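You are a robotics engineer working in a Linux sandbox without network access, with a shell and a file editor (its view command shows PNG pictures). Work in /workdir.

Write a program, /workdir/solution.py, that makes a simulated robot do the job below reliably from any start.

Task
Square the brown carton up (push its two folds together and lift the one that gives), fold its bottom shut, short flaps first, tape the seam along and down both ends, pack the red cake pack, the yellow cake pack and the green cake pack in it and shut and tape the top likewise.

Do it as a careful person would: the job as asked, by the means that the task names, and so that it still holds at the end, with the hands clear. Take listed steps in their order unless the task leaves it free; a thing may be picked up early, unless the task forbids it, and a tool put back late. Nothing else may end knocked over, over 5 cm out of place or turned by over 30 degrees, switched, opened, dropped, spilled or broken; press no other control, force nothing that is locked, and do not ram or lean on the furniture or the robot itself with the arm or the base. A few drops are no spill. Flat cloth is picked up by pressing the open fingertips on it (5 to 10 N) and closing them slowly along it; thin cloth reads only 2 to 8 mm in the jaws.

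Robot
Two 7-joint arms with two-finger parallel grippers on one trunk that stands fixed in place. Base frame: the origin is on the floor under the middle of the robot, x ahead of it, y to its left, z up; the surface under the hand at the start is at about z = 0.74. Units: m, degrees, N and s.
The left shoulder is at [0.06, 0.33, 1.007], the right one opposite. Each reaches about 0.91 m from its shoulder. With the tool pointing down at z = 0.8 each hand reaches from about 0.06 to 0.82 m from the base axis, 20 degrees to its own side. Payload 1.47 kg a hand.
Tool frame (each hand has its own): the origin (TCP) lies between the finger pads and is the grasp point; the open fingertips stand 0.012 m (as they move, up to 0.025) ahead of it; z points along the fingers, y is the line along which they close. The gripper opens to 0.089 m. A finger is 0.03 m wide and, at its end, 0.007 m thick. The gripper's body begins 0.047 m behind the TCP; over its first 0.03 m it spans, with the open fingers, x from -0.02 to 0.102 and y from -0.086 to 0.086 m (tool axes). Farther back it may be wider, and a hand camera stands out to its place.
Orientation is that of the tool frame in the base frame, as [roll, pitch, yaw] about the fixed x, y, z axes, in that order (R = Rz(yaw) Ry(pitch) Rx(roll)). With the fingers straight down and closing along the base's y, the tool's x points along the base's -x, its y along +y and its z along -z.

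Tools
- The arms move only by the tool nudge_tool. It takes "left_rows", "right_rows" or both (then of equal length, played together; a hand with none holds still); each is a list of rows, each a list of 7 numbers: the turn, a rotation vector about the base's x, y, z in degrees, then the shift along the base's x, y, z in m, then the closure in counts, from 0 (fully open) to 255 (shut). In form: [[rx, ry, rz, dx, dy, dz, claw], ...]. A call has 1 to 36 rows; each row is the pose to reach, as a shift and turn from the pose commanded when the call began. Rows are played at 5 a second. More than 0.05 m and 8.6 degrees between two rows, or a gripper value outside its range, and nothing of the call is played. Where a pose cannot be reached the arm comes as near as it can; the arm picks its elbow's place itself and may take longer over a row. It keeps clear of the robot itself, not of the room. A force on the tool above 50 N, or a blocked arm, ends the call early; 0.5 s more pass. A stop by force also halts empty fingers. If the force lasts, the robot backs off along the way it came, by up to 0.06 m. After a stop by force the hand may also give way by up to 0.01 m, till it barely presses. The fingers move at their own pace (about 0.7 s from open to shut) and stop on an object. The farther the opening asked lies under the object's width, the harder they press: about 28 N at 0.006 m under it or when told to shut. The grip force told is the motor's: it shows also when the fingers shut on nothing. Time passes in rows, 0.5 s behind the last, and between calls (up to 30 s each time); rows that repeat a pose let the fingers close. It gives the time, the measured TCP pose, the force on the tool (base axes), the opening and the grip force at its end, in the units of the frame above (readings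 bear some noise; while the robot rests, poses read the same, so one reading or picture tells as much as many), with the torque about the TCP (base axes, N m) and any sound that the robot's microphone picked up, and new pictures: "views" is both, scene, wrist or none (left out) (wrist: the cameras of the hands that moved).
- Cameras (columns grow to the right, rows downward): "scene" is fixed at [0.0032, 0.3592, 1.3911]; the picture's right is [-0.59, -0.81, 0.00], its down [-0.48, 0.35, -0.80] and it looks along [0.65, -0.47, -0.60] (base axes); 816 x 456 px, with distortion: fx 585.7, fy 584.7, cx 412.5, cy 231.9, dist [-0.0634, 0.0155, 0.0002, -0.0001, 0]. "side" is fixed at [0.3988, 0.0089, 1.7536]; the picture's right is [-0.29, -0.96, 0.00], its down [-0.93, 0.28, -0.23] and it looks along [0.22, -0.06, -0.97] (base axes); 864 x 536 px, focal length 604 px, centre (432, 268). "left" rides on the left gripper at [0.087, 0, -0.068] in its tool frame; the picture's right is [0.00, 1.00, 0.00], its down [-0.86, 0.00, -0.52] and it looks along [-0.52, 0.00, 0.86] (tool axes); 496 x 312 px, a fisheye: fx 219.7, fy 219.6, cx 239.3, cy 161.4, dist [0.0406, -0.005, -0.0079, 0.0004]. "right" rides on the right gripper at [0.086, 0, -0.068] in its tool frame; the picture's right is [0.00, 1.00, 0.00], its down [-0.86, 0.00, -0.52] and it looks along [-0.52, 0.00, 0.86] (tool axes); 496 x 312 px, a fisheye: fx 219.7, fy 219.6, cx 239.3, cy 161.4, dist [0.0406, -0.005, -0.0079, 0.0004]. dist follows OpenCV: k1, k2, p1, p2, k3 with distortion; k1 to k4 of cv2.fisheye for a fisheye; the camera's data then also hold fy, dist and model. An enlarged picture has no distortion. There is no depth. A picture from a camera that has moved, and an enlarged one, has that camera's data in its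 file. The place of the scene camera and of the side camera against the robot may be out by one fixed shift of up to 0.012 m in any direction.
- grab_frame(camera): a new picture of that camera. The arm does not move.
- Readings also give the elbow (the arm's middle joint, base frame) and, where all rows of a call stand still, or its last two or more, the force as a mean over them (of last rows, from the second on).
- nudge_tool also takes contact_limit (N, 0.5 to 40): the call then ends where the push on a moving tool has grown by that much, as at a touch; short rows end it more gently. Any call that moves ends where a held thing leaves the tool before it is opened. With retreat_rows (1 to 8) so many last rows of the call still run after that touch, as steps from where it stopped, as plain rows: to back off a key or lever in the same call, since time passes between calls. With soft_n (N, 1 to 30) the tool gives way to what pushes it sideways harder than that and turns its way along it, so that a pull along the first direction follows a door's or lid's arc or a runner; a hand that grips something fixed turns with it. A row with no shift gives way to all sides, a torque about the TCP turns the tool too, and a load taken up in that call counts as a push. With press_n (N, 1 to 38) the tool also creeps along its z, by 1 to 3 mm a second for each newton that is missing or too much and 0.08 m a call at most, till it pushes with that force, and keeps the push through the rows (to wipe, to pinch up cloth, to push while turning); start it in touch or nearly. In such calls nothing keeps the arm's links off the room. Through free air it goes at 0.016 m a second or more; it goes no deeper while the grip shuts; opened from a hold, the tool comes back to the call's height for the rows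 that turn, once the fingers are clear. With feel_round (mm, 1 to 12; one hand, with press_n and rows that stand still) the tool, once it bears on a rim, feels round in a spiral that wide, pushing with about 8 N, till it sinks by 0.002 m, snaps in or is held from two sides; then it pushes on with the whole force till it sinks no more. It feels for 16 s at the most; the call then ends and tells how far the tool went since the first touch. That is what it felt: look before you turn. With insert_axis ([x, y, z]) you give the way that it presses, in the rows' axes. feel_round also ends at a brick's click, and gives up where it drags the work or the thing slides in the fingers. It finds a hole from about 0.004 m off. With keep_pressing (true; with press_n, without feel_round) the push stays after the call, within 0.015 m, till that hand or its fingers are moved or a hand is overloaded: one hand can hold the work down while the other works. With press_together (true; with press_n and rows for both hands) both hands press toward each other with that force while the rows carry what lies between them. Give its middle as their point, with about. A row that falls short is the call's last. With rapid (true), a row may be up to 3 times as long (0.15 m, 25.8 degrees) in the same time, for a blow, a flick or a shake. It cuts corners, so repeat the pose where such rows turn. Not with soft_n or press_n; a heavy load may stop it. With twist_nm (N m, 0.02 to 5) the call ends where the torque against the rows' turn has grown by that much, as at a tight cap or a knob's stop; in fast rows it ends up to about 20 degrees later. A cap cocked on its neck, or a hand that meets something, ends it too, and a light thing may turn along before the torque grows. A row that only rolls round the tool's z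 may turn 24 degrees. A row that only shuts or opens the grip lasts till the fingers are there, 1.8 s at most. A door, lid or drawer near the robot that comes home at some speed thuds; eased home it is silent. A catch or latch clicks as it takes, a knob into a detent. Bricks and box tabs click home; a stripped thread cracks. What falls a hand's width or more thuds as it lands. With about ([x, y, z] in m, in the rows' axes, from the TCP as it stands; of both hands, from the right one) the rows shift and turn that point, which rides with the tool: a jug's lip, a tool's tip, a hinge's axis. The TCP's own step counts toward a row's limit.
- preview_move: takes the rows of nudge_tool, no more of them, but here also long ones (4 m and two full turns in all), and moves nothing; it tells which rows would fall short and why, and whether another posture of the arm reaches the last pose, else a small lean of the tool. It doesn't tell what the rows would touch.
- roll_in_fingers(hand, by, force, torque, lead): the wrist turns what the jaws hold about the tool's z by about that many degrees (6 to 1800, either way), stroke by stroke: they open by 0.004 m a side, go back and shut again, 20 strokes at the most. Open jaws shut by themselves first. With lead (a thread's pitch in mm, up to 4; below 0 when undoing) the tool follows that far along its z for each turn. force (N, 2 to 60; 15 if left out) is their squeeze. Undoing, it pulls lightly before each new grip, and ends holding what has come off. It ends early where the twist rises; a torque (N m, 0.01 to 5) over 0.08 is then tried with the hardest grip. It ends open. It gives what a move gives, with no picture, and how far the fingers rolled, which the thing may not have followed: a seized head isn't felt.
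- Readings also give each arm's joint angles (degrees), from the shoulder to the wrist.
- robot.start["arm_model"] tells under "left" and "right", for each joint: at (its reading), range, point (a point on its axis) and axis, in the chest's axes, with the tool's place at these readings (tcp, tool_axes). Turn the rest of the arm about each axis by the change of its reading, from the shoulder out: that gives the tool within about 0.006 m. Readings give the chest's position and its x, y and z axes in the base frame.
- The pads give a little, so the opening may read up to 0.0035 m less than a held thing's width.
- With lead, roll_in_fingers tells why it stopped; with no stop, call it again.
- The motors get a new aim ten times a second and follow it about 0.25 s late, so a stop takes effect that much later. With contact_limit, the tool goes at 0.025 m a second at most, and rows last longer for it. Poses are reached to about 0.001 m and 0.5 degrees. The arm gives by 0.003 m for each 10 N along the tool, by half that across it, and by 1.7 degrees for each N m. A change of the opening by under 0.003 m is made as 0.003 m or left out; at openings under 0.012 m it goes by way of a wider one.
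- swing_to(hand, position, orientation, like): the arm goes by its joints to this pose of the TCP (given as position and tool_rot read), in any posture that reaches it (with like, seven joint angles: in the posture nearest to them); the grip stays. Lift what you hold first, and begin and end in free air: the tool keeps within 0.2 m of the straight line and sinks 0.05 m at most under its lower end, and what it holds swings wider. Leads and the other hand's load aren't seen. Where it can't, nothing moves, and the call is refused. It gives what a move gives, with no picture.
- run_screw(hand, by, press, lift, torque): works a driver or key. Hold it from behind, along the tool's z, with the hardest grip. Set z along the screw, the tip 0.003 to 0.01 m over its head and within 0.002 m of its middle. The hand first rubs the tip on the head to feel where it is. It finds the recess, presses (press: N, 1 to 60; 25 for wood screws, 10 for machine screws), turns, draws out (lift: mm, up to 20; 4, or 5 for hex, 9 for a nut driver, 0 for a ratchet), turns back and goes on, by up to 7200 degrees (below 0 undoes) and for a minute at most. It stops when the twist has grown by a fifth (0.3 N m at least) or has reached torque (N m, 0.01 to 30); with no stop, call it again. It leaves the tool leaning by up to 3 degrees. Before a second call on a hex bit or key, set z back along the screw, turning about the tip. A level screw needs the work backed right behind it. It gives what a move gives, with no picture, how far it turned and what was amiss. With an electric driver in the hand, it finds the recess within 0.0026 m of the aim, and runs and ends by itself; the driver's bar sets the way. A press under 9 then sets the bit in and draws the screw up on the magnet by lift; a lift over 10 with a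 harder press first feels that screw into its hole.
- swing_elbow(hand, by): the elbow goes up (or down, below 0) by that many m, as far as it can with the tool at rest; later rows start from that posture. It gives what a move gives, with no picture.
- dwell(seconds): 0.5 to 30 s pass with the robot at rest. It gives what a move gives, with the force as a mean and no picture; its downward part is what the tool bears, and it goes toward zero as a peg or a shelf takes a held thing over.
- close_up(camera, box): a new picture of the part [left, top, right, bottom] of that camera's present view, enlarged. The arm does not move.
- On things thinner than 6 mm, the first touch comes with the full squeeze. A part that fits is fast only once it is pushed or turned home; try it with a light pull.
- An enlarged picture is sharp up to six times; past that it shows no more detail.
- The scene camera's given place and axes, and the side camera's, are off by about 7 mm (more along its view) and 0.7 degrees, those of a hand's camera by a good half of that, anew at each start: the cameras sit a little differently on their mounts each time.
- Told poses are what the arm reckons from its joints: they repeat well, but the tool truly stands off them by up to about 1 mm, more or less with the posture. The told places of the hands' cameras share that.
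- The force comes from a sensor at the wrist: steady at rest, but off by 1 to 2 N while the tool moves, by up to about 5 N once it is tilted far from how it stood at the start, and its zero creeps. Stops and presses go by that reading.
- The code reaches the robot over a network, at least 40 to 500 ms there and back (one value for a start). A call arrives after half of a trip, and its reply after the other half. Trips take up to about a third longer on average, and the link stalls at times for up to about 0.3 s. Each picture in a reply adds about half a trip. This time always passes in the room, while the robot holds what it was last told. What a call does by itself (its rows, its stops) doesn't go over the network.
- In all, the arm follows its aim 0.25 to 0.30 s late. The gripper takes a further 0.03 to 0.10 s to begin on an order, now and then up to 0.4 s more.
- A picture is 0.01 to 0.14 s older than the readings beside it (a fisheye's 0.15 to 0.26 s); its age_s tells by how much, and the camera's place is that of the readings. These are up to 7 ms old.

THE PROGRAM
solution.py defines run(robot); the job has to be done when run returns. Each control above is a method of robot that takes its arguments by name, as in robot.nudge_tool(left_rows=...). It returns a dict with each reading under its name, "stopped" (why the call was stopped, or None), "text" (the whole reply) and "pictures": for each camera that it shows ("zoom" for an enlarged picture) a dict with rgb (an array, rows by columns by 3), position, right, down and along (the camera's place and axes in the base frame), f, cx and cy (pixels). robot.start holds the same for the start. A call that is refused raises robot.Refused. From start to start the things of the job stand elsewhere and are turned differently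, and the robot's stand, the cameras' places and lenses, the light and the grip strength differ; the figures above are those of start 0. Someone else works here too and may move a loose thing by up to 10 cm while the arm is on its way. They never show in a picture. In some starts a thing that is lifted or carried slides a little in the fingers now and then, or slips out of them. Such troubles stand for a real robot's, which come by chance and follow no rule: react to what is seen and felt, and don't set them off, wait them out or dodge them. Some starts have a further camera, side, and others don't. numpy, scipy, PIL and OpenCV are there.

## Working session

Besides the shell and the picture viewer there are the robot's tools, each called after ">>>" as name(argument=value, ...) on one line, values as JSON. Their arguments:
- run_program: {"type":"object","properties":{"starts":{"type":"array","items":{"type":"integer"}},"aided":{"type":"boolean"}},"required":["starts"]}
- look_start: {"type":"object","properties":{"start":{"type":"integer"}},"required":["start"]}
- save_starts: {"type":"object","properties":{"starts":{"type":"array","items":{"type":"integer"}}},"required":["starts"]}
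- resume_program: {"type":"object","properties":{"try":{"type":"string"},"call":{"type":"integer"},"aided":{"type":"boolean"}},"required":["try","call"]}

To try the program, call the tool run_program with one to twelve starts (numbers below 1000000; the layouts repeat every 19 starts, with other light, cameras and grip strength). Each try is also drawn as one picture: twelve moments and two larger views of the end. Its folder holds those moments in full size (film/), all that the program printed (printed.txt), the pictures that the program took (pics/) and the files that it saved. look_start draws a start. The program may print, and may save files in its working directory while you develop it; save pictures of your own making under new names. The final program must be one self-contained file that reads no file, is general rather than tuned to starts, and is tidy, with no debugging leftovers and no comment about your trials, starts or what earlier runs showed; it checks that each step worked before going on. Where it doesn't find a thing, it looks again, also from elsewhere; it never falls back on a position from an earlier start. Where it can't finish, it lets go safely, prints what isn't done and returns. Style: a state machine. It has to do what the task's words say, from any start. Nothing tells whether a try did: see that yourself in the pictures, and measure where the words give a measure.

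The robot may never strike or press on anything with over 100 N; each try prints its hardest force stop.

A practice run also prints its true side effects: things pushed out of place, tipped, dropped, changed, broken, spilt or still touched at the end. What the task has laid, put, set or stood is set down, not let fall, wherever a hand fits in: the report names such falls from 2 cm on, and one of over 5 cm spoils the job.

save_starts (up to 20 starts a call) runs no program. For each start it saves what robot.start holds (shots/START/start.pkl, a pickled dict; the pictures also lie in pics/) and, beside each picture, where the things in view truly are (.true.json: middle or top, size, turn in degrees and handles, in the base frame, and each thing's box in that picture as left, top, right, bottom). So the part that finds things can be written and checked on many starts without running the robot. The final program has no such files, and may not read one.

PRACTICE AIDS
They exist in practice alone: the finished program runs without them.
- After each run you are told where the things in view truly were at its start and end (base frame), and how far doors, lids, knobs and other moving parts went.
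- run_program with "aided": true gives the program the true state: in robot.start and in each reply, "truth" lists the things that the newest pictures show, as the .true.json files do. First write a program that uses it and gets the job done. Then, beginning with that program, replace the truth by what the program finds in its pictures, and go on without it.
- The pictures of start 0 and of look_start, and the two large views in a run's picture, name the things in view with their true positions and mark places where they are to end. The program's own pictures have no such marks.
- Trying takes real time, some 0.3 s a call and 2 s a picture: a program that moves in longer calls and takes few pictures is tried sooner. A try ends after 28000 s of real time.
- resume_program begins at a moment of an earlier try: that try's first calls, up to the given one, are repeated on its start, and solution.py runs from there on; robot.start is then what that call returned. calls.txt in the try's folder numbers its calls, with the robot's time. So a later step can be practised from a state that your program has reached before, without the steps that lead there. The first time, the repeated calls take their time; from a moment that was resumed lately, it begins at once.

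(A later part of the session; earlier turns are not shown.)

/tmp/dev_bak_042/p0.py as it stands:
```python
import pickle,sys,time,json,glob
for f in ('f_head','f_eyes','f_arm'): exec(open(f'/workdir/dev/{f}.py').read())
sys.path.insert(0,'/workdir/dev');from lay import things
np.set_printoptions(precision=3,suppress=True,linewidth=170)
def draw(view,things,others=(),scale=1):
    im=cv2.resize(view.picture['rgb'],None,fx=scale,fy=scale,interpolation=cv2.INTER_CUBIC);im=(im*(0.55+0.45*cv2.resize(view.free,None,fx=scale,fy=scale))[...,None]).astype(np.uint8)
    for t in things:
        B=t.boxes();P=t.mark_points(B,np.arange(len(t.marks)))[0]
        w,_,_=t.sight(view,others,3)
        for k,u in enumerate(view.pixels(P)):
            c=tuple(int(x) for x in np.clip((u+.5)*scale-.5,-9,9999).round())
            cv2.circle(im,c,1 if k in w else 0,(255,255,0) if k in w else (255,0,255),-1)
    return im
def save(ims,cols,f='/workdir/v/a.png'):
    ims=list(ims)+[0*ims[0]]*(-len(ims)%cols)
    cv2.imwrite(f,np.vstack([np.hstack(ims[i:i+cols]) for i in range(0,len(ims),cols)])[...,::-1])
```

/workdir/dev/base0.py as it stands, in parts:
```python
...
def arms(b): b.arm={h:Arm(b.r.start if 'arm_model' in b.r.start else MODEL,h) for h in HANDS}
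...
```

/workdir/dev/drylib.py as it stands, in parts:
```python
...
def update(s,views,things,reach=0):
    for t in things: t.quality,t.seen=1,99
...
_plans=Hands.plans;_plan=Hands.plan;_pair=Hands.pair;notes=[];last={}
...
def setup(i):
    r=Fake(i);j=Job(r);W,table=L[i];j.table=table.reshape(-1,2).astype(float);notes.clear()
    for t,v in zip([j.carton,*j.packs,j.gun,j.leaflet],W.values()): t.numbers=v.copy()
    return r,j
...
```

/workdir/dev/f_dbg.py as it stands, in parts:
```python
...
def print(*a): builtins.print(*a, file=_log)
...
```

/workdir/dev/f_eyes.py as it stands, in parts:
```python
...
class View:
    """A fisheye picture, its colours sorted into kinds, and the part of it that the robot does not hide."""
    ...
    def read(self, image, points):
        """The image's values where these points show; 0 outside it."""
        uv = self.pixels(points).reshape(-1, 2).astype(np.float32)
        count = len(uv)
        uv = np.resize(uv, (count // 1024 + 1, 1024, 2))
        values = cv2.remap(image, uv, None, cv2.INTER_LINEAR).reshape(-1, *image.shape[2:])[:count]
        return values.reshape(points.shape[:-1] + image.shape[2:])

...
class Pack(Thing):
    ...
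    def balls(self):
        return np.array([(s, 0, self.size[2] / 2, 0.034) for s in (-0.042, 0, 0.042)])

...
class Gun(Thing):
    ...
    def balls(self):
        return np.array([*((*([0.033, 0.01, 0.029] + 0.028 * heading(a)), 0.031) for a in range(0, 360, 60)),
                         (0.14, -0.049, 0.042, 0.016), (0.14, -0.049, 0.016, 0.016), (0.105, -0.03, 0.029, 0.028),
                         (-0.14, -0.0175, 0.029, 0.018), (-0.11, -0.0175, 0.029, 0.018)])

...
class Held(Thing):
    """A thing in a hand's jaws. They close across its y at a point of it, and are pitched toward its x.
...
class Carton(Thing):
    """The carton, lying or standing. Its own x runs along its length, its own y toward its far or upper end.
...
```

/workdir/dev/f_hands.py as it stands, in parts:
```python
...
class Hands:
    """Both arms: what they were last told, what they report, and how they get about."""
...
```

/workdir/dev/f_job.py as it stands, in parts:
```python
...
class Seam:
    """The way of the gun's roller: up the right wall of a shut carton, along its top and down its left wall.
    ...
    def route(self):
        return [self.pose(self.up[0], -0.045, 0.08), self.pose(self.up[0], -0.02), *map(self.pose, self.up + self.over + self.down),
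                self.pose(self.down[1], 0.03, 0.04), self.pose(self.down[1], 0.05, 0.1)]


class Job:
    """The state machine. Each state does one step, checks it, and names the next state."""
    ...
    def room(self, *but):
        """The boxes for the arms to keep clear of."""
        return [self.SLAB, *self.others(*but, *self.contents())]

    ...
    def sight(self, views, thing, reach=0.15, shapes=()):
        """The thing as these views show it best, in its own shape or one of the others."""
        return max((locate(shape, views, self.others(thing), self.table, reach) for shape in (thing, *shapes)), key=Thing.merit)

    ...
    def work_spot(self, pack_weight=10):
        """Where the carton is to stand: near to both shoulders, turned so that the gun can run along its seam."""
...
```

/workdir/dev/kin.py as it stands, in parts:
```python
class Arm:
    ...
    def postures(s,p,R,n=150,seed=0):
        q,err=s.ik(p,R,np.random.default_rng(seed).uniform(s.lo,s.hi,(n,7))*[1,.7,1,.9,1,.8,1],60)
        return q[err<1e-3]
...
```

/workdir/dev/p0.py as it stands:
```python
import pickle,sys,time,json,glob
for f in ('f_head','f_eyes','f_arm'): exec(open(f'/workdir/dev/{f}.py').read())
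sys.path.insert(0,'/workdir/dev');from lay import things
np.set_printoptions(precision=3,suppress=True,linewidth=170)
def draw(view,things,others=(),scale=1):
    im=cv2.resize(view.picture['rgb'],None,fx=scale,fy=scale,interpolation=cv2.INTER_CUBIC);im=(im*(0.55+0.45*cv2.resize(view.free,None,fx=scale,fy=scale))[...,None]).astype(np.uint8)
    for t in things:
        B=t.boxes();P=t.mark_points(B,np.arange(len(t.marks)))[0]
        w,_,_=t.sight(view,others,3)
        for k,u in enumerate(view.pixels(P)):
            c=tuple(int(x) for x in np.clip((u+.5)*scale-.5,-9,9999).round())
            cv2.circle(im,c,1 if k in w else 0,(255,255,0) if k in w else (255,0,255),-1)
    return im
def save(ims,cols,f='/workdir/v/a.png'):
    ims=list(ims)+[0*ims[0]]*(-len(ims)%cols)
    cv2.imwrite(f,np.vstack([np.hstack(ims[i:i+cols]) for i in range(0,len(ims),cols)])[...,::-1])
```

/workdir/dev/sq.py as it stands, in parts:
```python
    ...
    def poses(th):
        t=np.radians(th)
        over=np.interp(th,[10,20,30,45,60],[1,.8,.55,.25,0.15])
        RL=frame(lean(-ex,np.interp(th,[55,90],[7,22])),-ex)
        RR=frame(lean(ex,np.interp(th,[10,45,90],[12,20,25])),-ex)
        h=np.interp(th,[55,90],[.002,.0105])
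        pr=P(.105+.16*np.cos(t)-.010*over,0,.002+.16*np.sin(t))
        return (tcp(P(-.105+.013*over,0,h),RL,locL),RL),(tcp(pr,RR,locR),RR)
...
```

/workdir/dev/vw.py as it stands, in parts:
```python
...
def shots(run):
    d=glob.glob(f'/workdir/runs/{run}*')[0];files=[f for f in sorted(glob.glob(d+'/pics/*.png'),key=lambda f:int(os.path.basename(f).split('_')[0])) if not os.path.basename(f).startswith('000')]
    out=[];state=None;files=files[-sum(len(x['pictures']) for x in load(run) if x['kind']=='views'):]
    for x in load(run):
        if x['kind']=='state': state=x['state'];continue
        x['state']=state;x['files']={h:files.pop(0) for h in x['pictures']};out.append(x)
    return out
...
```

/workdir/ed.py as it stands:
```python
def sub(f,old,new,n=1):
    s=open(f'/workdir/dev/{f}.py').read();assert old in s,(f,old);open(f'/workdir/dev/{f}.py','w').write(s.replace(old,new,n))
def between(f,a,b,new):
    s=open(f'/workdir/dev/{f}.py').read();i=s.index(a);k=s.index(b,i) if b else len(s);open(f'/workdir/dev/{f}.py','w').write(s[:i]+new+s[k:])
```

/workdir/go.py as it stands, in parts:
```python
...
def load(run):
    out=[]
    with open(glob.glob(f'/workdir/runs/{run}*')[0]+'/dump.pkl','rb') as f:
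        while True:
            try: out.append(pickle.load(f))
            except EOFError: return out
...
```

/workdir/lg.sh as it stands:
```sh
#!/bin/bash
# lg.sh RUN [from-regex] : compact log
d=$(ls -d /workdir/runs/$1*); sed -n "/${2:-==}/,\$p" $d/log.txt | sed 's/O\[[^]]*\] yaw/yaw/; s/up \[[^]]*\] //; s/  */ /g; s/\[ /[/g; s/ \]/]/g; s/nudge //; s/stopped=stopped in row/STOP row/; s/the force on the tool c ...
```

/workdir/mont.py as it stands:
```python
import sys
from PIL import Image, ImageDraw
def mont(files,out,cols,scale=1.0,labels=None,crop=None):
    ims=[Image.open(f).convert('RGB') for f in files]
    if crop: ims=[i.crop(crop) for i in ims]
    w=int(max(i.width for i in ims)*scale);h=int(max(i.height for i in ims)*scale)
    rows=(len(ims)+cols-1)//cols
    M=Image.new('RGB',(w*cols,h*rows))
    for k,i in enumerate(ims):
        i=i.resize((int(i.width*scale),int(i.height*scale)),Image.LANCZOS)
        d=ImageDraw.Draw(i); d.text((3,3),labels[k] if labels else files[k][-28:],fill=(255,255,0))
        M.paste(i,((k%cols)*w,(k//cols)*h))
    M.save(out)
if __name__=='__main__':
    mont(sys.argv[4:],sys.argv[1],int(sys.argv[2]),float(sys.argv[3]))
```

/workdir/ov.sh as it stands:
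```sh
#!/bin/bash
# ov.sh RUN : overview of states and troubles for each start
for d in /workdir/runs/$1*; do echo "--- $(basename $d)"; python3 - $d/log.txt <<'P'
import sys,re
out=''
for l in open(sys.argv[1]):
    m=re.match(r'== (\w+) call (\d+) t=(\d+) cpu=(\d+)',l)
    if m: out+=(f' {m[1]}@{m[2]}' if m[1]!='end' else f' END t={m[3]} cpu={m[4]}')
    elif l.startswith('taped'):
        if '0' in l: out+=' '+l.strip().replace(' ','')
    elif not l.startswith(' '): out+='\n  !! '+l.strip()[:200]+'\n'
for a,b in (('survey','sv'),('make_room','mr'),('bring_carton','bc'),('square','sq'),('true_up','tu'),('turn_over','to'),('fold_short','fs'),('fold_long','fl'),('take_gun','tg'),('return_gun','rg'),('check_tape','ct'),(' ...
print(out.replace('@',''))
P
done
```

```bash
cd /workdir && for r in 048_start4 048_start5; do ./lg.sh $r '== take_gun' | sed '/== recover/,$d' | grep -v 'fit [ryg]' | cut -c1-200; done; ./lg.sh 048_start2 '== return_gun' | sed '/== take_stock/,$d' | grep -v 'fit [ryg]' | sed 's/C\[.*blue/blue/' | cut -c1-200
```

```text
== take_gun call 186 t=311 cpu=37
 [189] t=316 R[0.543 -0.262 1.128] F[0. 0.1 -0.4] w0.0883 g0 
 [192] t=321 L[0.427 -0.061 1.128] F[-0.4 0.2 0.3] w0.0883 g0 
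 true [194, 195] C[0.536 -0.127 0.866] yaw -72.2 tilt 0.0 th 88.8 bb=53 bt=2 fb=53 ft=2 lb=88 rb=88 red[0.478, 0.113, 0.759]86 yellow[0.572, 0.182, 0.759]-105 green[0.756, 0.142, 0.759]-121
 fit Gun[0.755 -0.495 18.662] q0.77/98
 fit Carton[0.536 -0.13][-72. 90.9 87. 87. 51.2 51.6] q0.83/339
 [197] swing right [72. 12. -84. 89. 32. 94. 79.] -> [101. -16. -131. 97. 6. 63. 116.] 6.2s gaps 0.156 0.155 GOT [97. -17. -126. 97. 4. 63. 117.]
 true [199] C[0.536 -0.127 0.866] yaw -72.2 tilt 0.1 th 88.8 bb=53 bt=2 fb=53 ft=2 lb=88 rb=88 red[0.478, 0.113, 0.759]86 yellow[0.572, 0.182, 0.759]-105 green[0.756, 0.142, 0.759]-121 blue[0.753, -0.
 fit Carton[0.527 -0.141][-58.4 92.8 87. 87. 43.9 55.6] q0.61/110
 fit Gun[0.756 -0.494 19.378] q0.83/116
 plan right () [1. 1.5 1.5 1.5] [-18. 30. -6. 105. 81. 33. -109.]
 [206] t=343 R[0.691 -0.535 0.87] F[0.3 0.1 -0.4] w0.0683 g0 
 true [208] C[0.536 -0.127 0.866] yaw -72.2 tilt 0.0 th 88.8 bb=53 fb=53 ft=2 lb=88 rb=88 red[0.478, 0.113, 0.759]86 yellow[0.572, 0.182, 0.759]-105 green[0.756, 0.142, 0.759]-121 blue[0.753, -0.495, 
 fit Gun[0.758 -0.495 19.455] q0.61/128
 [209] t=346 R[0.691 -0.535 0.826] F[0.2 -0.1 -0.5] w0.0683 g0 
 [210] t=349 R[0.691 -0.535 0.77] F[0.2 0. -0.2] w0.0683 g0 
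 [211] t=351 R[0.691 -0.535 0.77] F[0.8 -0.1 -0.3] w0.0221 g27 
 [212] t=353 R[0.691 -0.535 0.87] F[0.2 -0.1 -4.8] w0.0221 g27 
== tape call 212 t=353 cpu=44
 true [214] C[0.536 -0.127 0.866] yaw -72.2 tilt 0.0 th 88.8 bb=53 fb=53 ft=2 lb=88 rb=88 red[0.478, 0.113, 0.759]86 yellow[0.572, 0.182, 0.759]-105 green[0.756, 0.142, 0.759]-121 blue[0.753, -0.496, 
 feel [-0.004 0.001 0.707] q0.55/89
 plan left (0.06, -40, 50, 180) [0.3 1.5 1.5 1.5] [-26. 59. 74. 82. -7. 63. -79.]
 plan left (0.075, 35, -1) [1. 1.1 1.5 1.5] [-44. 20. 85. 115. 0. 33. -36.]
 [220] swing t=364 R[0.69 -0.503 1.157] F[-0.8 3.3 6.3] w0.0000 g22 stopped=stopped (right hand): the held thing left the tool
 [220] swing right [13. 14. -36. 99. 13. 28. -102.] -> [90. -63. -62. 111. -56. 61. -163.] 1.2s gaps 0.047 0.195 GOT [23. 7. -41. 98. 10. 33. -110.]
tape: stopped (right hand): the held thing left the tool
== take_gun call 162 t=318 cpu=34
 [165] swing left [-41. 40. 130. 125. -75. 81. -65.] -> [-64. 22. 133. 110. -30. 71. -135.] 3.5s gaps 0.140 0.025 GOT [-59. 25. 130. 110. -33. 73. -133.]
 [166] t=326 L[0.344 -0.053 1.127] F[-0.4 -0.5 0.1] w0.0888 g0 
 [170] t=332 R[0.46 -0.254 1.128] F[0.6 -0.6 0.1] w0.0888 g0 
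 true [172, 173] C[0.456 -0.117 0.866] yaw -72.3 tilt 0.1 th 88.1 bb=53 bt=2 fb=53 ft=2 lb=89 rb=89 red[0.358, 0.261, 0.759]76 yellow[0.488, 0.196, 0.759]-111 green[0.647, 0.263, 0.759]25 blue[0.468, 
 fit Gun[0.47 -0.513 15.787] q0.79/107
 fit Carton[0.457 -0.121][-72.2 91.7 87. 87. 54.7 50.7] q0.85/331
 [174] swing right [93. 40. -124. 104. 50. 110. 62.] -> [69. 35. -136. 125. 33. 85. 73.] 6.2s gaps 0.155 0.095 GOT [66. 36. -134. 124. 35. 87. 72.]
 true [176] C[0.456 -0.117 0.866] yaw -72.3 tilt 0.1 th 88.1 bb=53 bt=2 fb=53 ft=2 lb=89 rb=89 red[0.358, 0.261, 0.759]76 yellow[0.488, 0.196, 0.759]-111 green[0.647, 0.263, 0.759]25 blue[0.468, -0.51
 fit Carton[0.458 -0.123][-72.1 91.9 87. 87. 52.9 50.7] q0.92/55
 fit Gun[0.471 -0.511 17.033] q0.80/127
 plan right () [1. 1. 1.5 1.5] [-8. -10. -40. 152. 74. 38. -128.]
 [177] swing right [66. 37. -134. 124. 35. 87. 72.] -> [65. 34. -137. 114. 32. 95. 74.] 4.6s gaps 0.257 0.097 GOT [62. 36. -136. 114. 34. 96. 72.]
 [183] t=357 R[0.405 -0.55 0.87] F[2.6 -1. 0.5] w0.0680 g0 
 true [185] C[0.456 -0.117 0.866] yaw -72.3 tilt 0.1 th 88.1 bb=53 fb=53 ft=2 lb=89 rb=89 red[0.358, 0.261, 0.759]76 yellow[0.488, 0.196, 0.759]-111 green[0.647, 0.263, 0.759]25 blue[0.468, -0.512, 0.
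 fit Gun[0.474 -0.513 16.419] q0.63/134
 [186] t=361 R[0.405 -0.55 0.825] F[2.6 -0.8 1.] w0.0680 g0 
 [187] t=364 R[0.405 -0.55 0.77] F[2.6 -0.9 1.] w0.0680 g0 
 [188] t=366 R[0.405 -0.55 0.77] F[2.7 -0.6 1.] w0.0221 g28 
 [189] t=369 R[0.405 -0.55 0.87] F[2.5 -0.6 -3.8] w0.0221 g27 
== tape call 189 t=369 cpu=41
 true [191] C[0.456 -0.117 0.866] yaw -72.3 tilt 0.1 th 88.1 bb=53 fb=53 ft=2 lb=89 rb=89 red[0.358, 0.261, 0.759]76 yellow[0.488, 0.196, 0.759]-111 green[0.647, 0.263, 0.759]25 blue[0.468, -0.513, 0.
 feel [0. 0. 0.] q0.44/89
 plan left (0.06, -55, 50, 180) [0.3 1.5 1.5 1.5] [-22. 43. 61. 89. 14. 72. -100.]
 plan left (0.06, 45, -1) [0.9 1.3 1.3 1.5] [-23. -20. 58. 129. 71. 42. -82.]
 [193] swing left [-59. 25. 130. 110. -33. 73. -133.] -> [-57. 0. 94. 102. 29. 76. -103.] 4.8s gaps 0.105 0.249 GOT [-54. 3. 93. 102. 26. 74. -101.]
 [194] swing left [-54. 3. 93. 102. 26. 74. -101.] -> [-23. -20. 58. 129. 71. 42. -82.] 2.0s gaps 0.048 0.294 GOT [-20. -18. 56. 130. 69. 40. -80.]
 [195] swing t=379 R[0.381 -0.684 1.015] F[-3.1 -2.9 3.4] w0.0000 g21 stopped=stopped (right hand): the held thing left the tool
 [195] swing right [-9. -10. -39. 152. 75. 38. -128.] -> [-19. -5. -61. 110. 44. 82. -107.] 2.2s gaps 0.097 0.350 GOT [-18. -7. -47. 126. 50. 62. -108.]
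tape: stopped (right hand): the held thing left the tool
== return_gun call 276 t=439 cpu=46
 [279] t=444 L[0.45 0.36 1.02] F[-0.2 -0.1 -0.1] w0.0887 g0 
 plan right () [1.5 1.5 1.5 1.5] [68. -42. -90. 147. -131. 31. 99.]
 [285] swing t=456 R[0.557 -0.475 0.922] F[3.8 -3.7 2.] w0.0000 g23 stopped=stopped (right hand): the held thing left the tool
 [285] swing right [92. 22. -15. 79. -53. 92. -136.] -> [68. -42. -90. 147. -131. 31. 99.] 11.1s gaps 0.057 0.093 GOT [69. -38. -85. 142. -126. 36. 82.]
return_gun: stopped (right hand): the held thing left the tool
== recover call 285 t=456 cpu=46
 [286] t=458 R[0.547 -0.468 0.996] F[2.9 -1.7 2.1] w0.0000 g22 
 [289] t=463 R[0.544 -0.569 1.05] F[0.2 -0.2 -0.1] w0.0887 g0 
 true [291] blue[0.619, -0.527, 0.769]-66
 fit Carton[0.462 -0.128][-71.8 89.6 90. 90. 90.1 92.] q0.90/140
 fit Gun[0.62 -0.531 -65.376] q0.69/129
 plan right () [1. 1.5 1.5 1.5] [131. -18. -131. 128. -86. 54. 126.]
 [293] swing right [99. -34. -108. 81. -22. 90. 79.] -> [131. -18. -131. 128. -86. 54. 126.] 5.9s gaps 0.076 0.546 GOT [126. -21. -126. 128. -87. 57. 126.]
 [294] t=472 R[0.573 -0.47 0.87] F[2. 0. 1.1] w0.0679 g0 
 true [296] blue[0.619, -0.527, 0.769]-66
 fit Gun[0.621 -0.532 -64.896] q0.64/132
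 [297] t=475 R[0.574 -0.47 0.824] F[2.2 0.2 1.3] w0.0679 g0 
 [298] t=478 R[0.573 -0.47 0.77] F[2.3 0.1 1.4] w0.0679 g0 
 [299] t=479 R[0.573 -0.47 0.77] F[0.9 0.1 2.8] w0.0220 g28 
 [300] t=482 R[0.574 -0.47 0.869] F[2.3 0.1 -2.6] w0.0220 g28 
 plan right () [1.5 1.5 1.5 1.5] [69. -41. -91. 146. -129. 30. 98.]
 [301] swing right [124. -21. -124. 128. -88. 57. 126.] -> [118. -11. -118. 127. -76. 53. 116.] 1.1s gaps 0.098 0.544 GOT [115. -12. -115. 127. -77. 54. 117.]
 true [305] blue[0.598, -0.459, 0.867]-18
 feel [-0.001 0.001 1.056] q0.69/83
 [306] t=489 R[0.524 -0.456 0.807] F[2.7 -1.9 2.] w0.0000 g22 STOP row 7 (right hand): the held thing left the tool
recover: stopped in row 7 (right hand): the held thing left the tool
== recover call 306 t=489 cpu=50
 [307] t=494 R[0.513 -0.453 0.997] F[3.1 -2.1 2.3] w0.0000 g22 
 [311] t=501 R[0.552 -0.526 1.05] F[-0.4 -0.3 -0.1] w0.0887 g0 
 true [313] blue[0.585, -0.466, 0.769]-4
 fit Carton[0.462 -0.129][-70.8 90.8 90. 90. 90.6 90.] q0.89/87
 fit Gun[0.589 -0.467 -4.134] q0.59/123
 plan right () [1. 1.1 1.5 1.5] [77. 11. -93. 144. 126. 21. -128.]
 [318] swing right [109. -32. -113. 79. -21. 94. 53.] -> [77. 11. -93. 144. 126. 21. -128.] 11.4s gaps 0.077 0.571 GOT [77. 16. -93. 145. 125. 24. -124.]
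 [319] t=515 R[0.514 -0.478 0.87] F[2.7 -2.5 2.3] w0.0679 g0 
 true [321] blue[0.585, -0.466, 0.769]-4
 fit Gun[0.59 -0.467 -3.868] q0.65/132
 [322] t=519 R[0.513 -0.478 0.825] F[2.3 -2.5 2.4] w0.0679 g0 
 [323] t=522 R[0.513 -0.479 0.77] F[2.7 -2.5 2.3] w0.0679 g0 
 [324] t=523 R[0.513 -0.479 0.77] F[3.1 -2.7 2.3] w0.0220 g28 
 [325] t=526 R[0.513 -0.479 0.871] F[2.7 -2.3 -1.9] w0.0220 g28 
 plan right () [1.5 0.8 1.5 1.5] [76. 22. -84. 141. 144. 13. -122.]
 [326] swing right [77. 13. -94. 144. 125. 22. -126.] -> [76. 22. -84. 141. 144. 13. -122.] 1.3s gaps 0.097 0.515 GOT [77. 25. -85. 142. 142. 15. -117.]
 true [328] blue[0.597, -0.46, 0.868]-17
 feel [-0.001 -0. 0.808] q0.65/83
 [329] t=530 R[0.523 -0.456 0.785] F[2.8 -2. -1.9] w0.0220 g28 
 [330] t=532 R[0.523 -0.456 0.769] F[2.6 -1.9 -0.5] w0.0220 g28 STOP row 6 (right hand): touch
 [331] t=533 R[0.523 -0.456 0.769] F[2.8 -2.2 2.1] w0.0465 g0 
 [332] t=535 R[0.523 -0.456 0.87] F[2.9 -2.1 2.] w0.0468 g0 
```

```bash
cd /workdir && ls runs/048_start4/film | tr '\n' ' '; for r in 4 5; do ./lg.sh 048_start$r '== recover' | grep 'fit Gun\|blue' | sed 's/C\[.*blue/blue/' | head -6 | cut -c1-150; done; python3 mont.py v/a.png 2 0.9 $(ls runs/048_start4/film/* | tail -2) $(ls runs/048_start5/film/* | tail -2)
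```

```text
00_0s.png 01_24s.png 02_46s.png 03_74s.png 04_98s.png 05_126s.png 06_151s.png 07_190s.png 08_244s.png 09_309s.png 10_363s.png 11_447s.png  true [202] blue[0.433, -0.725, 0.767]117
```

View /workdir/v/a.png

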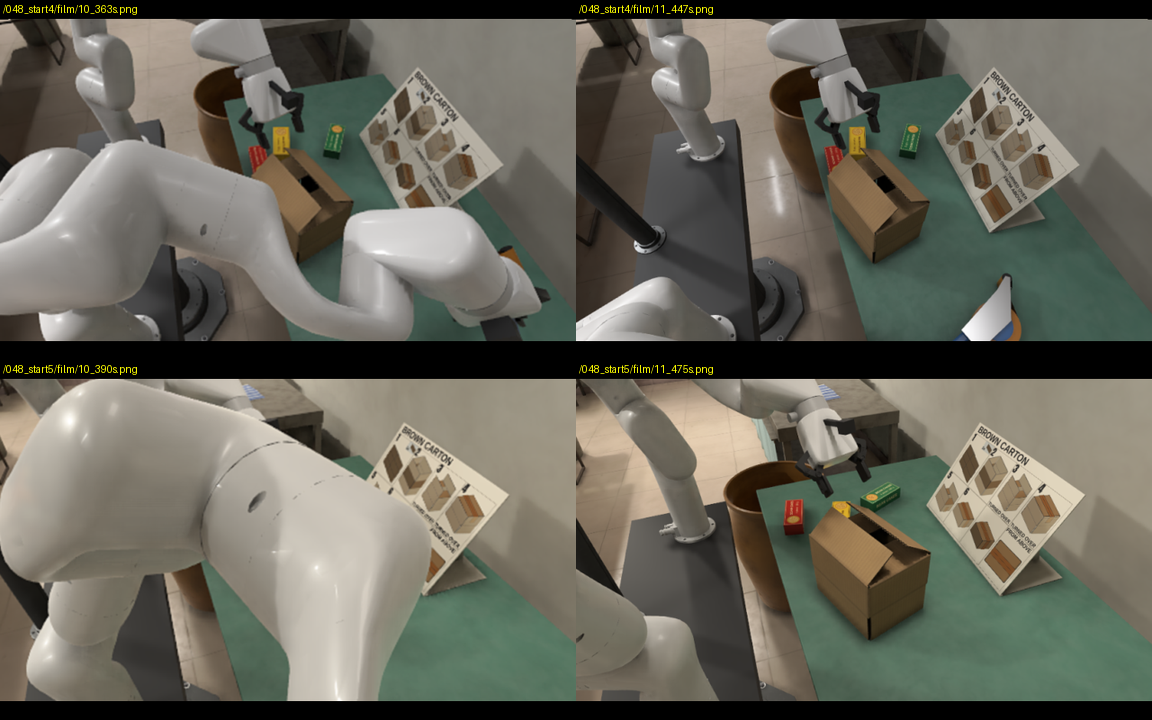

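```bash
cd /workdir && cat > dev/v3.py <<'E'
exec(open('/workdir/dev/vw.py').read())
out=[]
for r in ('048_start4','048_start5'):
    S=[x for x in shots(r) if x['state']=='recover'][:3]
    for x in S: print(x['n'],x['files'],x['truth'].get('blue tape gun'));out.append(x['files']['right'])
from mont import mont
mont(out,'v/a.png',3,1)
E
python3 dev/v3.py | cut -c1-400
```

```text
{'right': 228} {'right': '/workdir/runs/048_start4/pics/265_right.png'} None
{'right': 231} {'right': '/workdir/runs/048_start4/pics/268_right.png'} None
{'right': 235} {'right': '/workdir/runs/048_start4/pics/273_right.png'} None
{'right': 202} {'right': '/workdir/runs/048_start5/pics/241_right.png'} {'name': 'blue tape gun', 'centre': [0.433, -0.725, 0.767], 'size': [0.307, 0.125, 0.058], 'yaw': 117.0, 'tilt': 174, 'foot_top_z': [0.721, 0.812], 'handles': [[0.459, -0.816, 0.758]]}
{'right': 206} {'right': '/workdir/runs/048_start5/pics/245_right.png'} None
{'right': 210} {'right': '/workdir/runs/048_start5/pics/249_right.png'} None
```

View /workdir/v/a.png

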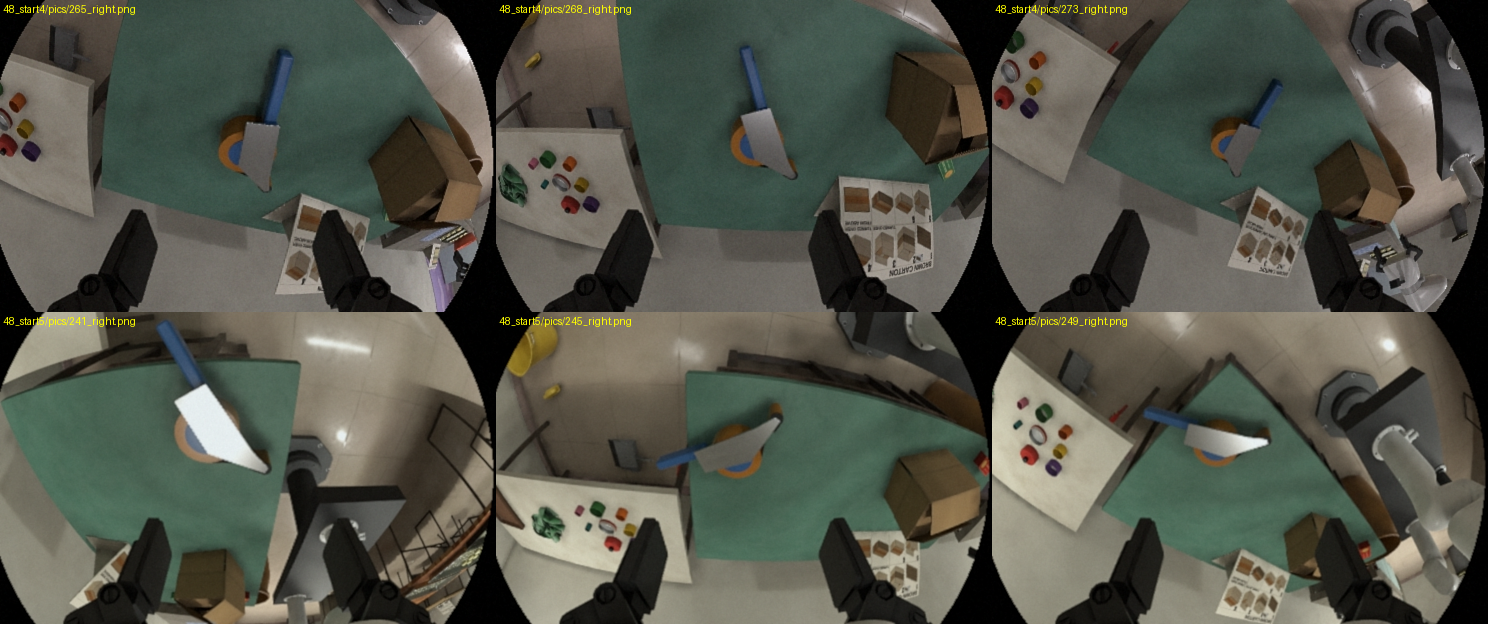

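```bash
cd /workdir
cat dev/dry.py dev/drylib.py; sed -n '1,/def draw/p' dev/p0.py; cat dev/p1.py | head -30
```

```text
exec(open('/workdir/dev/drylib.py').read())
for i in [int(a) for a in sys.argv[1:] if a[0]!='-'] or range(19):
    t0=time.time();r,j=setup(i)
    state='make_room';spot=None
    try:
        while state not in (UNTIL,'done'):
            if V: print('  ',state,'t=%.0f'%r.t,j.carton.numbers[:4])
            if state=='square': flat=j.carton.numbers[:3].copy()
            if state=='fold_short': spot=j.carton.numbers[:3].copy()
            was=state;state=getattr(j,state)()
            if r.err>.002: notes.append(f'{was} err{r.err:.3f}')
            r.err=0
    except Trouble as e: notes.append(f'STOP in {state}: {e}')
    print(i,'slides',j.count['slides'],'drags',j.count['drags'],'flat',flat,'spot',spot,'t=%.0f swung=%.0f cpu=%.0f'%(r.t,r.swung,time.time()-t0),'; '.join(notes),flush=True)
import pickle,sys,time,traceback
for f in ('f_head','f_eyes','f_arm','f_hands','f_job'): exec(compile(open(f'/workdir/dev/{f}.py').read(),f,'exec'))
exec(open('/workdir/dev/explain.py').read())
np.set_printoptions(precision=2,suppress=True,linewidth=170)
V='-v' in sys.argv;X_='-x' in sys.argv;UNTIL=([a[2:] for a in sys.argv if a.startswith('-u')]+['done'])[0]
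class Fake:
    class Refused(Exception): pass
    def __init__(s,i):
        s.start=pickle.load(open(f'/workdir/shots/{i}/start.pkl','rb'));s.arms={h:Arm(s.start,h) for h in HANDS}
        s.q={h:np.array(s.start[h+'_joint angles']) for h in HANDS};s.t=0;s.err=0
    def reply(s):
        r={'stopped':None}
        for h in HANDS:
            (p,),(R,),_,_=s.arms[h].forward(s.q[h])
            r.update({h+'_position':p,h+'_tool_rot':Rotation.from_matrix(R).as_euler('xyz',degrees=True),h+'_joint angles':s.q[h],h+'_force':[0,0,0],h+'_width':.05})
        return r
    def dwell(s,seconds): s.t+=seconds;return s.reply()
    def swing_to(s,hand,position,like,orientation): s.t+=1.5+np.abs(s.q[hand]-like).max()/90;s.q[hand]=np.array(like);return s.reply()
    def nudge_tool(s,contact_limit=None,**k):
        for n,rows in k.items():
            h=n[:-5];(p,),(R,),_,_=s.arms[h].forward(s.q[h])
            if contact_limit: rows=rows[:max(1,len(rows)*11//20)]
            for r in rows[2::3]+rows[-1:]:
                (s.q[h],),(e,)=s.arms[h].solve(p+r[3:6],Rotation.from_rotvec(r[:3],degrees=True).as_matrix()@R,s.q[h],10);s.err=max(s.err,e)
        s.t+=len(rows)/5+.6;r=s.reply()
        if contact_limit: r['stopped']='row %d force as was asked'%len(rows)
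        return r
def require(c,m):
    if not c and 'no clear way' in m: raise Trouble(m)
Hands.press=lambda s,h,d,f,z,most=0:0.004
Job.views=lambda s,*h:[]
def update(s,views,things,reach=0):
    for t in things: t.quality,t.seen=1,99
Job.update=update;Job.feel_gun=lambda s:None
_plans=Hands.plans;_plan=Hands.plan;_pair=Hands.pair;notes=[];last={}
def plans(s,hand,options,make,*a,**k):
    tag=f'{hand[0]}:{make.__qualname__.replace("Job.","").replace(".<locals>","")}';options=list(options);last[hand]=tag
    W=_plans(s,hand,options,make,*a,**k)
    if not W or W[0].margins.min()<.25:
        notes.append(tag+(' %s%.1f'%('cjre'[W[0].margins.argmin()],W[0].margins.min()) if W else ' NONE'))
        if X_: print('    ',tag);explain(s,hand,options,make,*a,**k,top=1 if W else 3)
    return W
def show(h,w):
    if V and 'watch' not in last[h]: print('    ',last[h],w.option,w.margins,w.postures[0].round(0))
def plan(s,hand,*a,**k):
    w=_plan(s,hand,*a,**k);show(hand,w);return w
def pair(a,b):
    c=_pair(a,b);g=ball_gap(np.vstack(c['left'].balls),np.vstack(c['right'].balls)).min()
    for h in c: show(h,c[h])
    m=min(g/.03,*(w.margins.min() for w in c.values()))
    if V: print('     gap %.3f'%g)
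    if m<.25: notes.append('pair %s %.1f'%(last['left'],m))
    return c
Hands.plans=plans;Hands.plan=plan;Hands.pair=staticmethod(pair)
_swing=Hands.swing
L=pickle.load(open('/workdir/v/layouts.pkl','rb'))
def setup(i):
    r=Fake(i);j=Job(r);W,table=L[i];j.table=table.reshape(-1,2).astype(float);notes.clear()
    for t,v in zip([j.carton,*j.packs,j.gun,j.leaflet],W.values()): t.numbers=v.copy()
    return r,j
def swing(s,h,q,*a):
    q0=s.joints(h);d=np.abs(q-q0).max()
    if '-s' in sys.argv: print('        swing',h,q0.round(0),q.round(0),'%.0f'%d)
    s.robot.swung=getattr(s.robot,'swung',0)+d;_swing(s,h,q,*a)
Hands.swing=swing
import pickle,sys,time,json,glob
for f in ('f_head','f_eyes','f_arm'): exec(open(f'/workdir/dev/{f}.py').read())
sys.path.insert(0,'/workdir/dev');from lay import things
np.set_printoptions(precision=3,suppress=True,linewidth=170)
def draw(view,things,others=(),scale=1):
exec(open('/workdir/dev/p0.py').read())
ims=[];out={}
for i in map(int,sys.argv[1:]) if sys.argv[1:] else range(19):
    t0=time.time()
    S=pickle.load(open(f'/workdir/shots/{i}/start.pkl','rb'));T=things(i)
    A={h:Arm(S,h) for h in HANDS};balls=np.vstack([A[h].balls(S[h+'_joint angles'],0)[0] for h in HANDS])
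    cams={h:Camera() for h in HANDS};V=[View(S['pictures'][h],cams[h],balls) for h in HANDS]
    table=Plan(V).table()
    W={'brown carton':Carton(False,False,0,0,-90,2,give=(0,0)),**{c+' cake pack':Pack(c,0,0,-90) for c in PACKS},'blue tape gun':Gun(0,0,0),'leaflet':Leaflet(0,0,-90)}
    O=[]
    for n,t in W.items(): locate(t,V,O,table);O+=list(t.boxes())
    adjust(list(W.values())[:5],V,W['leaflet'].boxes(),(6,4,3,3),list(cams.values()))
    line=f'{i:2d} x{table[...,0].min():.2f}'
    for n,t in W.items():
        line+=f' | {n[0]} q{t.quality:.2f}/{t.seen}'
        if n in T and n!='leaflet': line+=' %.0f,%.0f,%.0f'%(*(1000*(t.numbers[:2]-T[n]['centre'][:2])),wrap(t.numbers[2]-T[n]['yaw'],t.period))
        else: line+=' (%.2f,%.2f,%.0f)'%tuple(t.numbers[:3])
    print(line,'%.0fs'%(time.time()-t0));out[i]=({n:t.numbers for n,t in W.items()},table)
    ims+=[draw(v,W.values()) for v in V]
save(ims[:8],2)
if not sys.argv[1:]: pickle.dump(out,open('/workdir/v/layouts.pkl','wb'))
```

```bash
cd /workdir && python3 - <<'E'
from ed import *
between('drylib',"def update(s,views","_plans=Hands.plans",'''def sight(s,views,t,*a):
    t.quality,t.seen=1,99;return t
Job.sight=sight;Job.feel=lambda s:None;Job.gripping=lambda s:True;View.shows_tape=None
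def check_tape(s):
    s.ends_taped=1+s.carton.other_end_shut;return 'done' if s.carton.other_end_shut else 'turn_over'
Job.check_tape=check_tape
''')
sub('drylib',"h+'_width':.05","h+'_width':.05,h+'_finger_force':0")
sub('drylib',"lambda s,h,d,f,z,most=0:0.004","lambda s,h,d,f,z,give=0:0.004")
E
cat > dev/g1.py <<'E'
exec(open('/workdir/dev/drylib.py').read())
for i in (0,1,2,4,5,6,14):
  r,j=setup(i);H=j.hands;A=H.arms['right']
  for up in (False,True):
    j.carton=Carton(True,up,*j.work_spot(),90,(87,87,50,50));held=Held(j.gun,'right',[-0.075,-0.0175,0.03],48);j.held=held;H.load['right']=held.balls()
    W=_plans(H,'right',[(112,),(100,),(88,)],lambda rake:Seam(j.carton,held,rake).route(),j.room(j.carton),seeds=80)
    print(i,up,'gun',j.gun.numbers,'spot',j.carton.numbers[:3])
    for w in W[:5]: print('   ',w.option,w.margins,'%.2f'%w.score,w.postures[0].round(0),w.postures[-1].round(0),w.poses[0].p)
    j.held=None
E
python3 dev/g1.py | cut -c1-170 | head -50
```

```text
0 False gun [ 0.69 -0.5  -0.07] spot [  0.48  -0.13 -72.  ]
    (88,) [1.5  0.92 1.5  1.37] 8.70 [  84.  -65.  -50.  125.  -65.   67. -154.] [ 103.   25.  -35.   80.  -46.   84. -139.] [ 0.54 -0.31  1.16]
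    (100,) [1.5  0.57 1.5  1.41] 8.34 [  80.  -67.  -56.  121.  -55.   61. -161.] [  95.   23.  -23.   80.  -51.   87. -137.] [ 0.55 -0.35  1.15]
    (112,) [1.5  0.34 1.42 1.41] 7.96 [  80.  -72.  -62.  117.  -48.   60. -165.] [  92.   23.  -19.   80.  -52.   88. -137.] [ 0.56 -0.39  1.13]
    (112,) [1.5  0.05 1.5  1.41] 7.00 [  75.  -64.  -64.  118.  -39.   54. -171.] [  80.   22.   -2.   79.  -58.   92. -135.] [ 0.56 -0.39  1.13]
0 True gun [ 0.69 -0.5  -0.07] spot [  0.48  -0.13 -72.  ]
    (88,) [0.88 1.02 1.5  1.49] 8.58 [  77.  -64.  -58.  136.  -70.   54. -152.] [ 103.   26.  -33.   89.  -47.   78. -131.] [ 0.54 -0.31  1.08]
    (100,) [0.88 0.53 1.5  1.49] 8.09 [  74.  -66.  -65.  132.  -58.   48. -161.] [  93.   24.  -20.   89.  -52.   81. -128.] [ 0.55 -0.35  1.07]
    (112,) [0.88 0.22 1.32 1.49] 7.31 [  76.  -74.  -71.  127.  -52.   50. -168.] [  92.   24.  -19.   89.  -52.   81. -128.] [ 0.56 -0.39  1.05]
    (112,) [0.88 0.06 1.5  1.49] 6.73 [  74.  -69.  -72.  127.  -47.   47. -171.] [  84.   23.   -8.   88.  -56.   84. -127.] [ 0.56 -0.39  1.05]
1 False gun [ 0.64 -0.57 20.45] spot [  0.48  -0.12 -72.  ]
    (88,) [1.5  0.98 1.5  1.46] 8.78 [  85.  -65.  -50.  125.  -66.   67. -152.] [ 103.   27.  -36.   77.  -44.   84. -140.] [ 0.54 -0.3   1.16]
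    (100,) [1.5  0.63 1.5  1.47] 8.39 [  80.  -66.  -56.  122.  -55.   60. -159.] [  95.   25.  -24.   77.  -49.   87. -138.] [ 0.55 -0.34  1.15]
    (112,) [1.5  0.37 1.5  1.47] 8.01 [  80.  -71.  -62.  118.  -47.   59. -165.] [  91.   25.  -18.   76.  -52.   89. -137.] [ 0.56 -0.38  1.13]
1 True gun [ 0.64 -0.57 20.45] spot [  0.48  -0.12 -72.  ]
    (88,) [0.88 0.9  1.5  1.44] 8.61 [  71.  -55.  -57.  137.  -63.   45. -154.] [  90.   26.  -17.   86.  -52.   82. -129.] [ 0.54 -0.3   1.08]
    (100,) [0.88 0.6  1.5  1.43] 8.13 [  75.  -65.  -64.  132.  -59.   48. -160.] [  94.   26.  -22.   86.  -51.   81. -129.] [ 0.55 -0.34  1.07]
    (112,) [0.88 0.25 1.5  1.44] 7.46 [  76.  -72.  -71.  127.  -51.   49. -167.] [  91.   26.  -18.   86.  -52.   82. -129.] [ 0.56 -0.38  1.05]
2 False gun [  0.6   -0.46 -18.46] spot [  0.46  -0.12 -72.  ]
    (88,) [1.5  1.04 1.5  1.37] 8.69 [  83.  -68.  -47.  128.  -66.   69. -151.] [ 104.   26.  -33.   78.  -46.   87. -138.] [ 0.52 -0.3   1.16]
    (100,) [1.5 0.7 1.5 1.4] 8.35 [  78.  -70.  -53.  125.  -56.   63. -158.] [  95.   24.  -21.   78.  -51.   90. -136.] [ 0.53 -0.34  1.15]
    (112,) [1.5  0.31 1.5  1.41] 7.93 [  75.  -70.  -60.  122.  -45.   58. -166.] [  85.   23.   -7.   77.  -56.   93. -135.] [ 0.54 -0.38  1.13]
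2 True gun [  0.6   -0.46 -18.46] spot [  0.46  -0.12 -72.  ]
    (88,) [0.88 1.14 1.5  1.41] 8.47 [  76.  -67.  -55.  139.  -71.   57. -149.] [ 104.   27.  -32.   88.  -46.   80. -130.] [ 0.52 -0.3   1.08]
    (100,) [0.88 0.66 1.5  1.44] 8.08 [  72.  -69.  -62.  135.  -60.   50. -159.] [  94.   25.  -19.   87.  -51.   83. -128.] [ 0.53 -0.34  1.07]
    (112,) [0.88 0.13 1.35 1.45] 6.90 [  70.  -70.  -70.  131.  -47.   46. -169.] [  82.   24.   -3.   86.  -57.   87. -125.] [ 0.54 -0.38  1.05]
4 False gun [ 0.76 -0.5  20.54] spot [  0.53  -0.12 -72.  ]
    (88,) [1.5  0.79 1.5  1.44] 8.73 [  88.  -56.  -58.  117.  -63.   60. -156.] [ 102.   32.  -44.   74.  -39.   78. -146.] [ 0.59 -0.3   1.16]
    (100,) [1.5  0.54 1.5  1.45] 8.38 [  88.  -62.  -62.  113.  -56.   58. -161.] [ 100.   31.  -41.   74.  -40.   79. -145.] [ 0.6  -0.34  1.15]
    (112,) [1.5  0.28 1.5  1.45] 7.52 [ -91.   68.  113.  109.  -48.   57. -166.] [ -83.  -30.  145.   73.  -43.   80. -144.] [ 0.61 -0.38  1.13]
4 True gun [ 0.76 -0.5  20.54] spot [  0.53  -0.12 -72.  ]
    (88,) [0.88 0.93 1.5  1.37] 8.64 [  83.  -54.  -65.  128.  -67.   46. -153.] [ 101.   33.  -41.   84.  -41.   72. -137.] [ 0.59 -0.3   1.08]
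    (100,) [0.88 0.53 1.5  1.38] 8.13 [  84.  -61.  -71.  123.  -59.   46. -161.] [  99.   32.  -38.   83.  -43.   72. -136.] [ 0.6  -0.34  1.07]
    (112,) [0.88 0.16 1.5  1.4 ] 6.75 [ -95.   68.  104.  118.  -50.   47. -169.] [ -84.  -31.  147.   83.  -46.   74. -135.] [ 0.61 -0.38  1.05]
5 False gun [ 0.47 -0.51 14.02] spot [  0.46  -0.12 -72.  ]
    (88,) [1.5  1.04 1.5  1.36] 8.69 [  83.  -68.  -47.  128.  -66.   69. -151.] [ 104.   26.  -33.   78.  -46.   87. -139.] [ 0.52 -0.3   1.16]
    (100,) [1.5 0.7 1.5 1.4] 8.34 [  79.  -70.  -53.  125.  -56.   63. -158.] [  95.   24.  -21.   77.  -51.   90. -136.] [ 0.53 -0.34  1.15]
    (112,) [1.5  0.32 1.5  1.41] 7.92 [  75.  -70.  -60.  122.  -45.   58. -166.] [  85.   23.   -7.   77.  -55.   93. -135.] [ 0.54 -0.38  1.13]
5 True gun [ 0.47 -0.51 14.02] spot [  0.46  -0.12 -72.  ]
    (88,) [0.88 1.14 1.5  1.41] 8.47 [  76.  -67.  -55.  139.  -71.   57. -149.] [ 104.   27.  -33.   88.  -46.   80. -130.] [ 0.52 -0.3   1.08]
    (100,) [0.88 0.66 1.5  1.44] 8.07 [  72.  -69.  -62.  135.  -60.   50. -159.] [  94.   25.  -19.   87.  -51.   83. -128.] [ 0.53 -0.34  1.07]
    (112,) [0.88 0.13 1.35 1.45] 6.88 [  70.  -70.  -70.  131.  -47.   46. -169.] [  82.   24.   -3.   86.  -57.   87. -125.] [ 0.54 -0.38  1.05]
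6 False gun [  0.61  -0.46 -23.14] spot [  0.54  -0.12 -72.  ]
    (88,) [1.5  0.49 1.47 1.46] 8.57 [ -98.   46.  120.  117.  -52.   50. -162.] [ -89.  -30.  152.   72.  -47.   81. -143.] [ 0.6  -0.3   1.16]
    (100,) [1.5  0.36 1.49 1.45] 8.28 [ -93.   57.  115.  112.  -50.   54. -165.] [ -86.  -31.  146.   72.  -44.   80. -144.] [ 0.61 -0.34  1.15]
    (112,) [1.5  0.26 1.5  1.44] 7.87 [ -89.   67.  112.  107.  -48.   58. -167.] [ -82.  -32.  140.   73.  -41.   78. -146.] [ 0.62 -0.38  1.13]
6 True gun [  0.61  -0.46 -23.14] spot [  0.54  -0.12 -72.  ]
    (88,) [0.88 0.69 1.5  1.47] 8.54 [-100.   45.  113.  127.  -58.   38. -158.] [ -88.  -31.  151.   82.  -47.   74. -135.] [ 0.6  -0.3   1.08]
    (100,) [0.88 0.46 1.5  1.46] 8.10 [ -95.   59.  107.  122.  -57.   44. -163.] [ -83.  -33.  143.   82.  -43.   72. -137.] [ 0.61 -0.34  1.07]
    (112,) [0.88 0.13 1.5  1.46] 7.05 [ -93.   67.  103.  116.  -50.   46. -169.] [ -84.  -32.  145.   82.  -44.   72. -136.] [ 0.62 -0.38  1.05]
```

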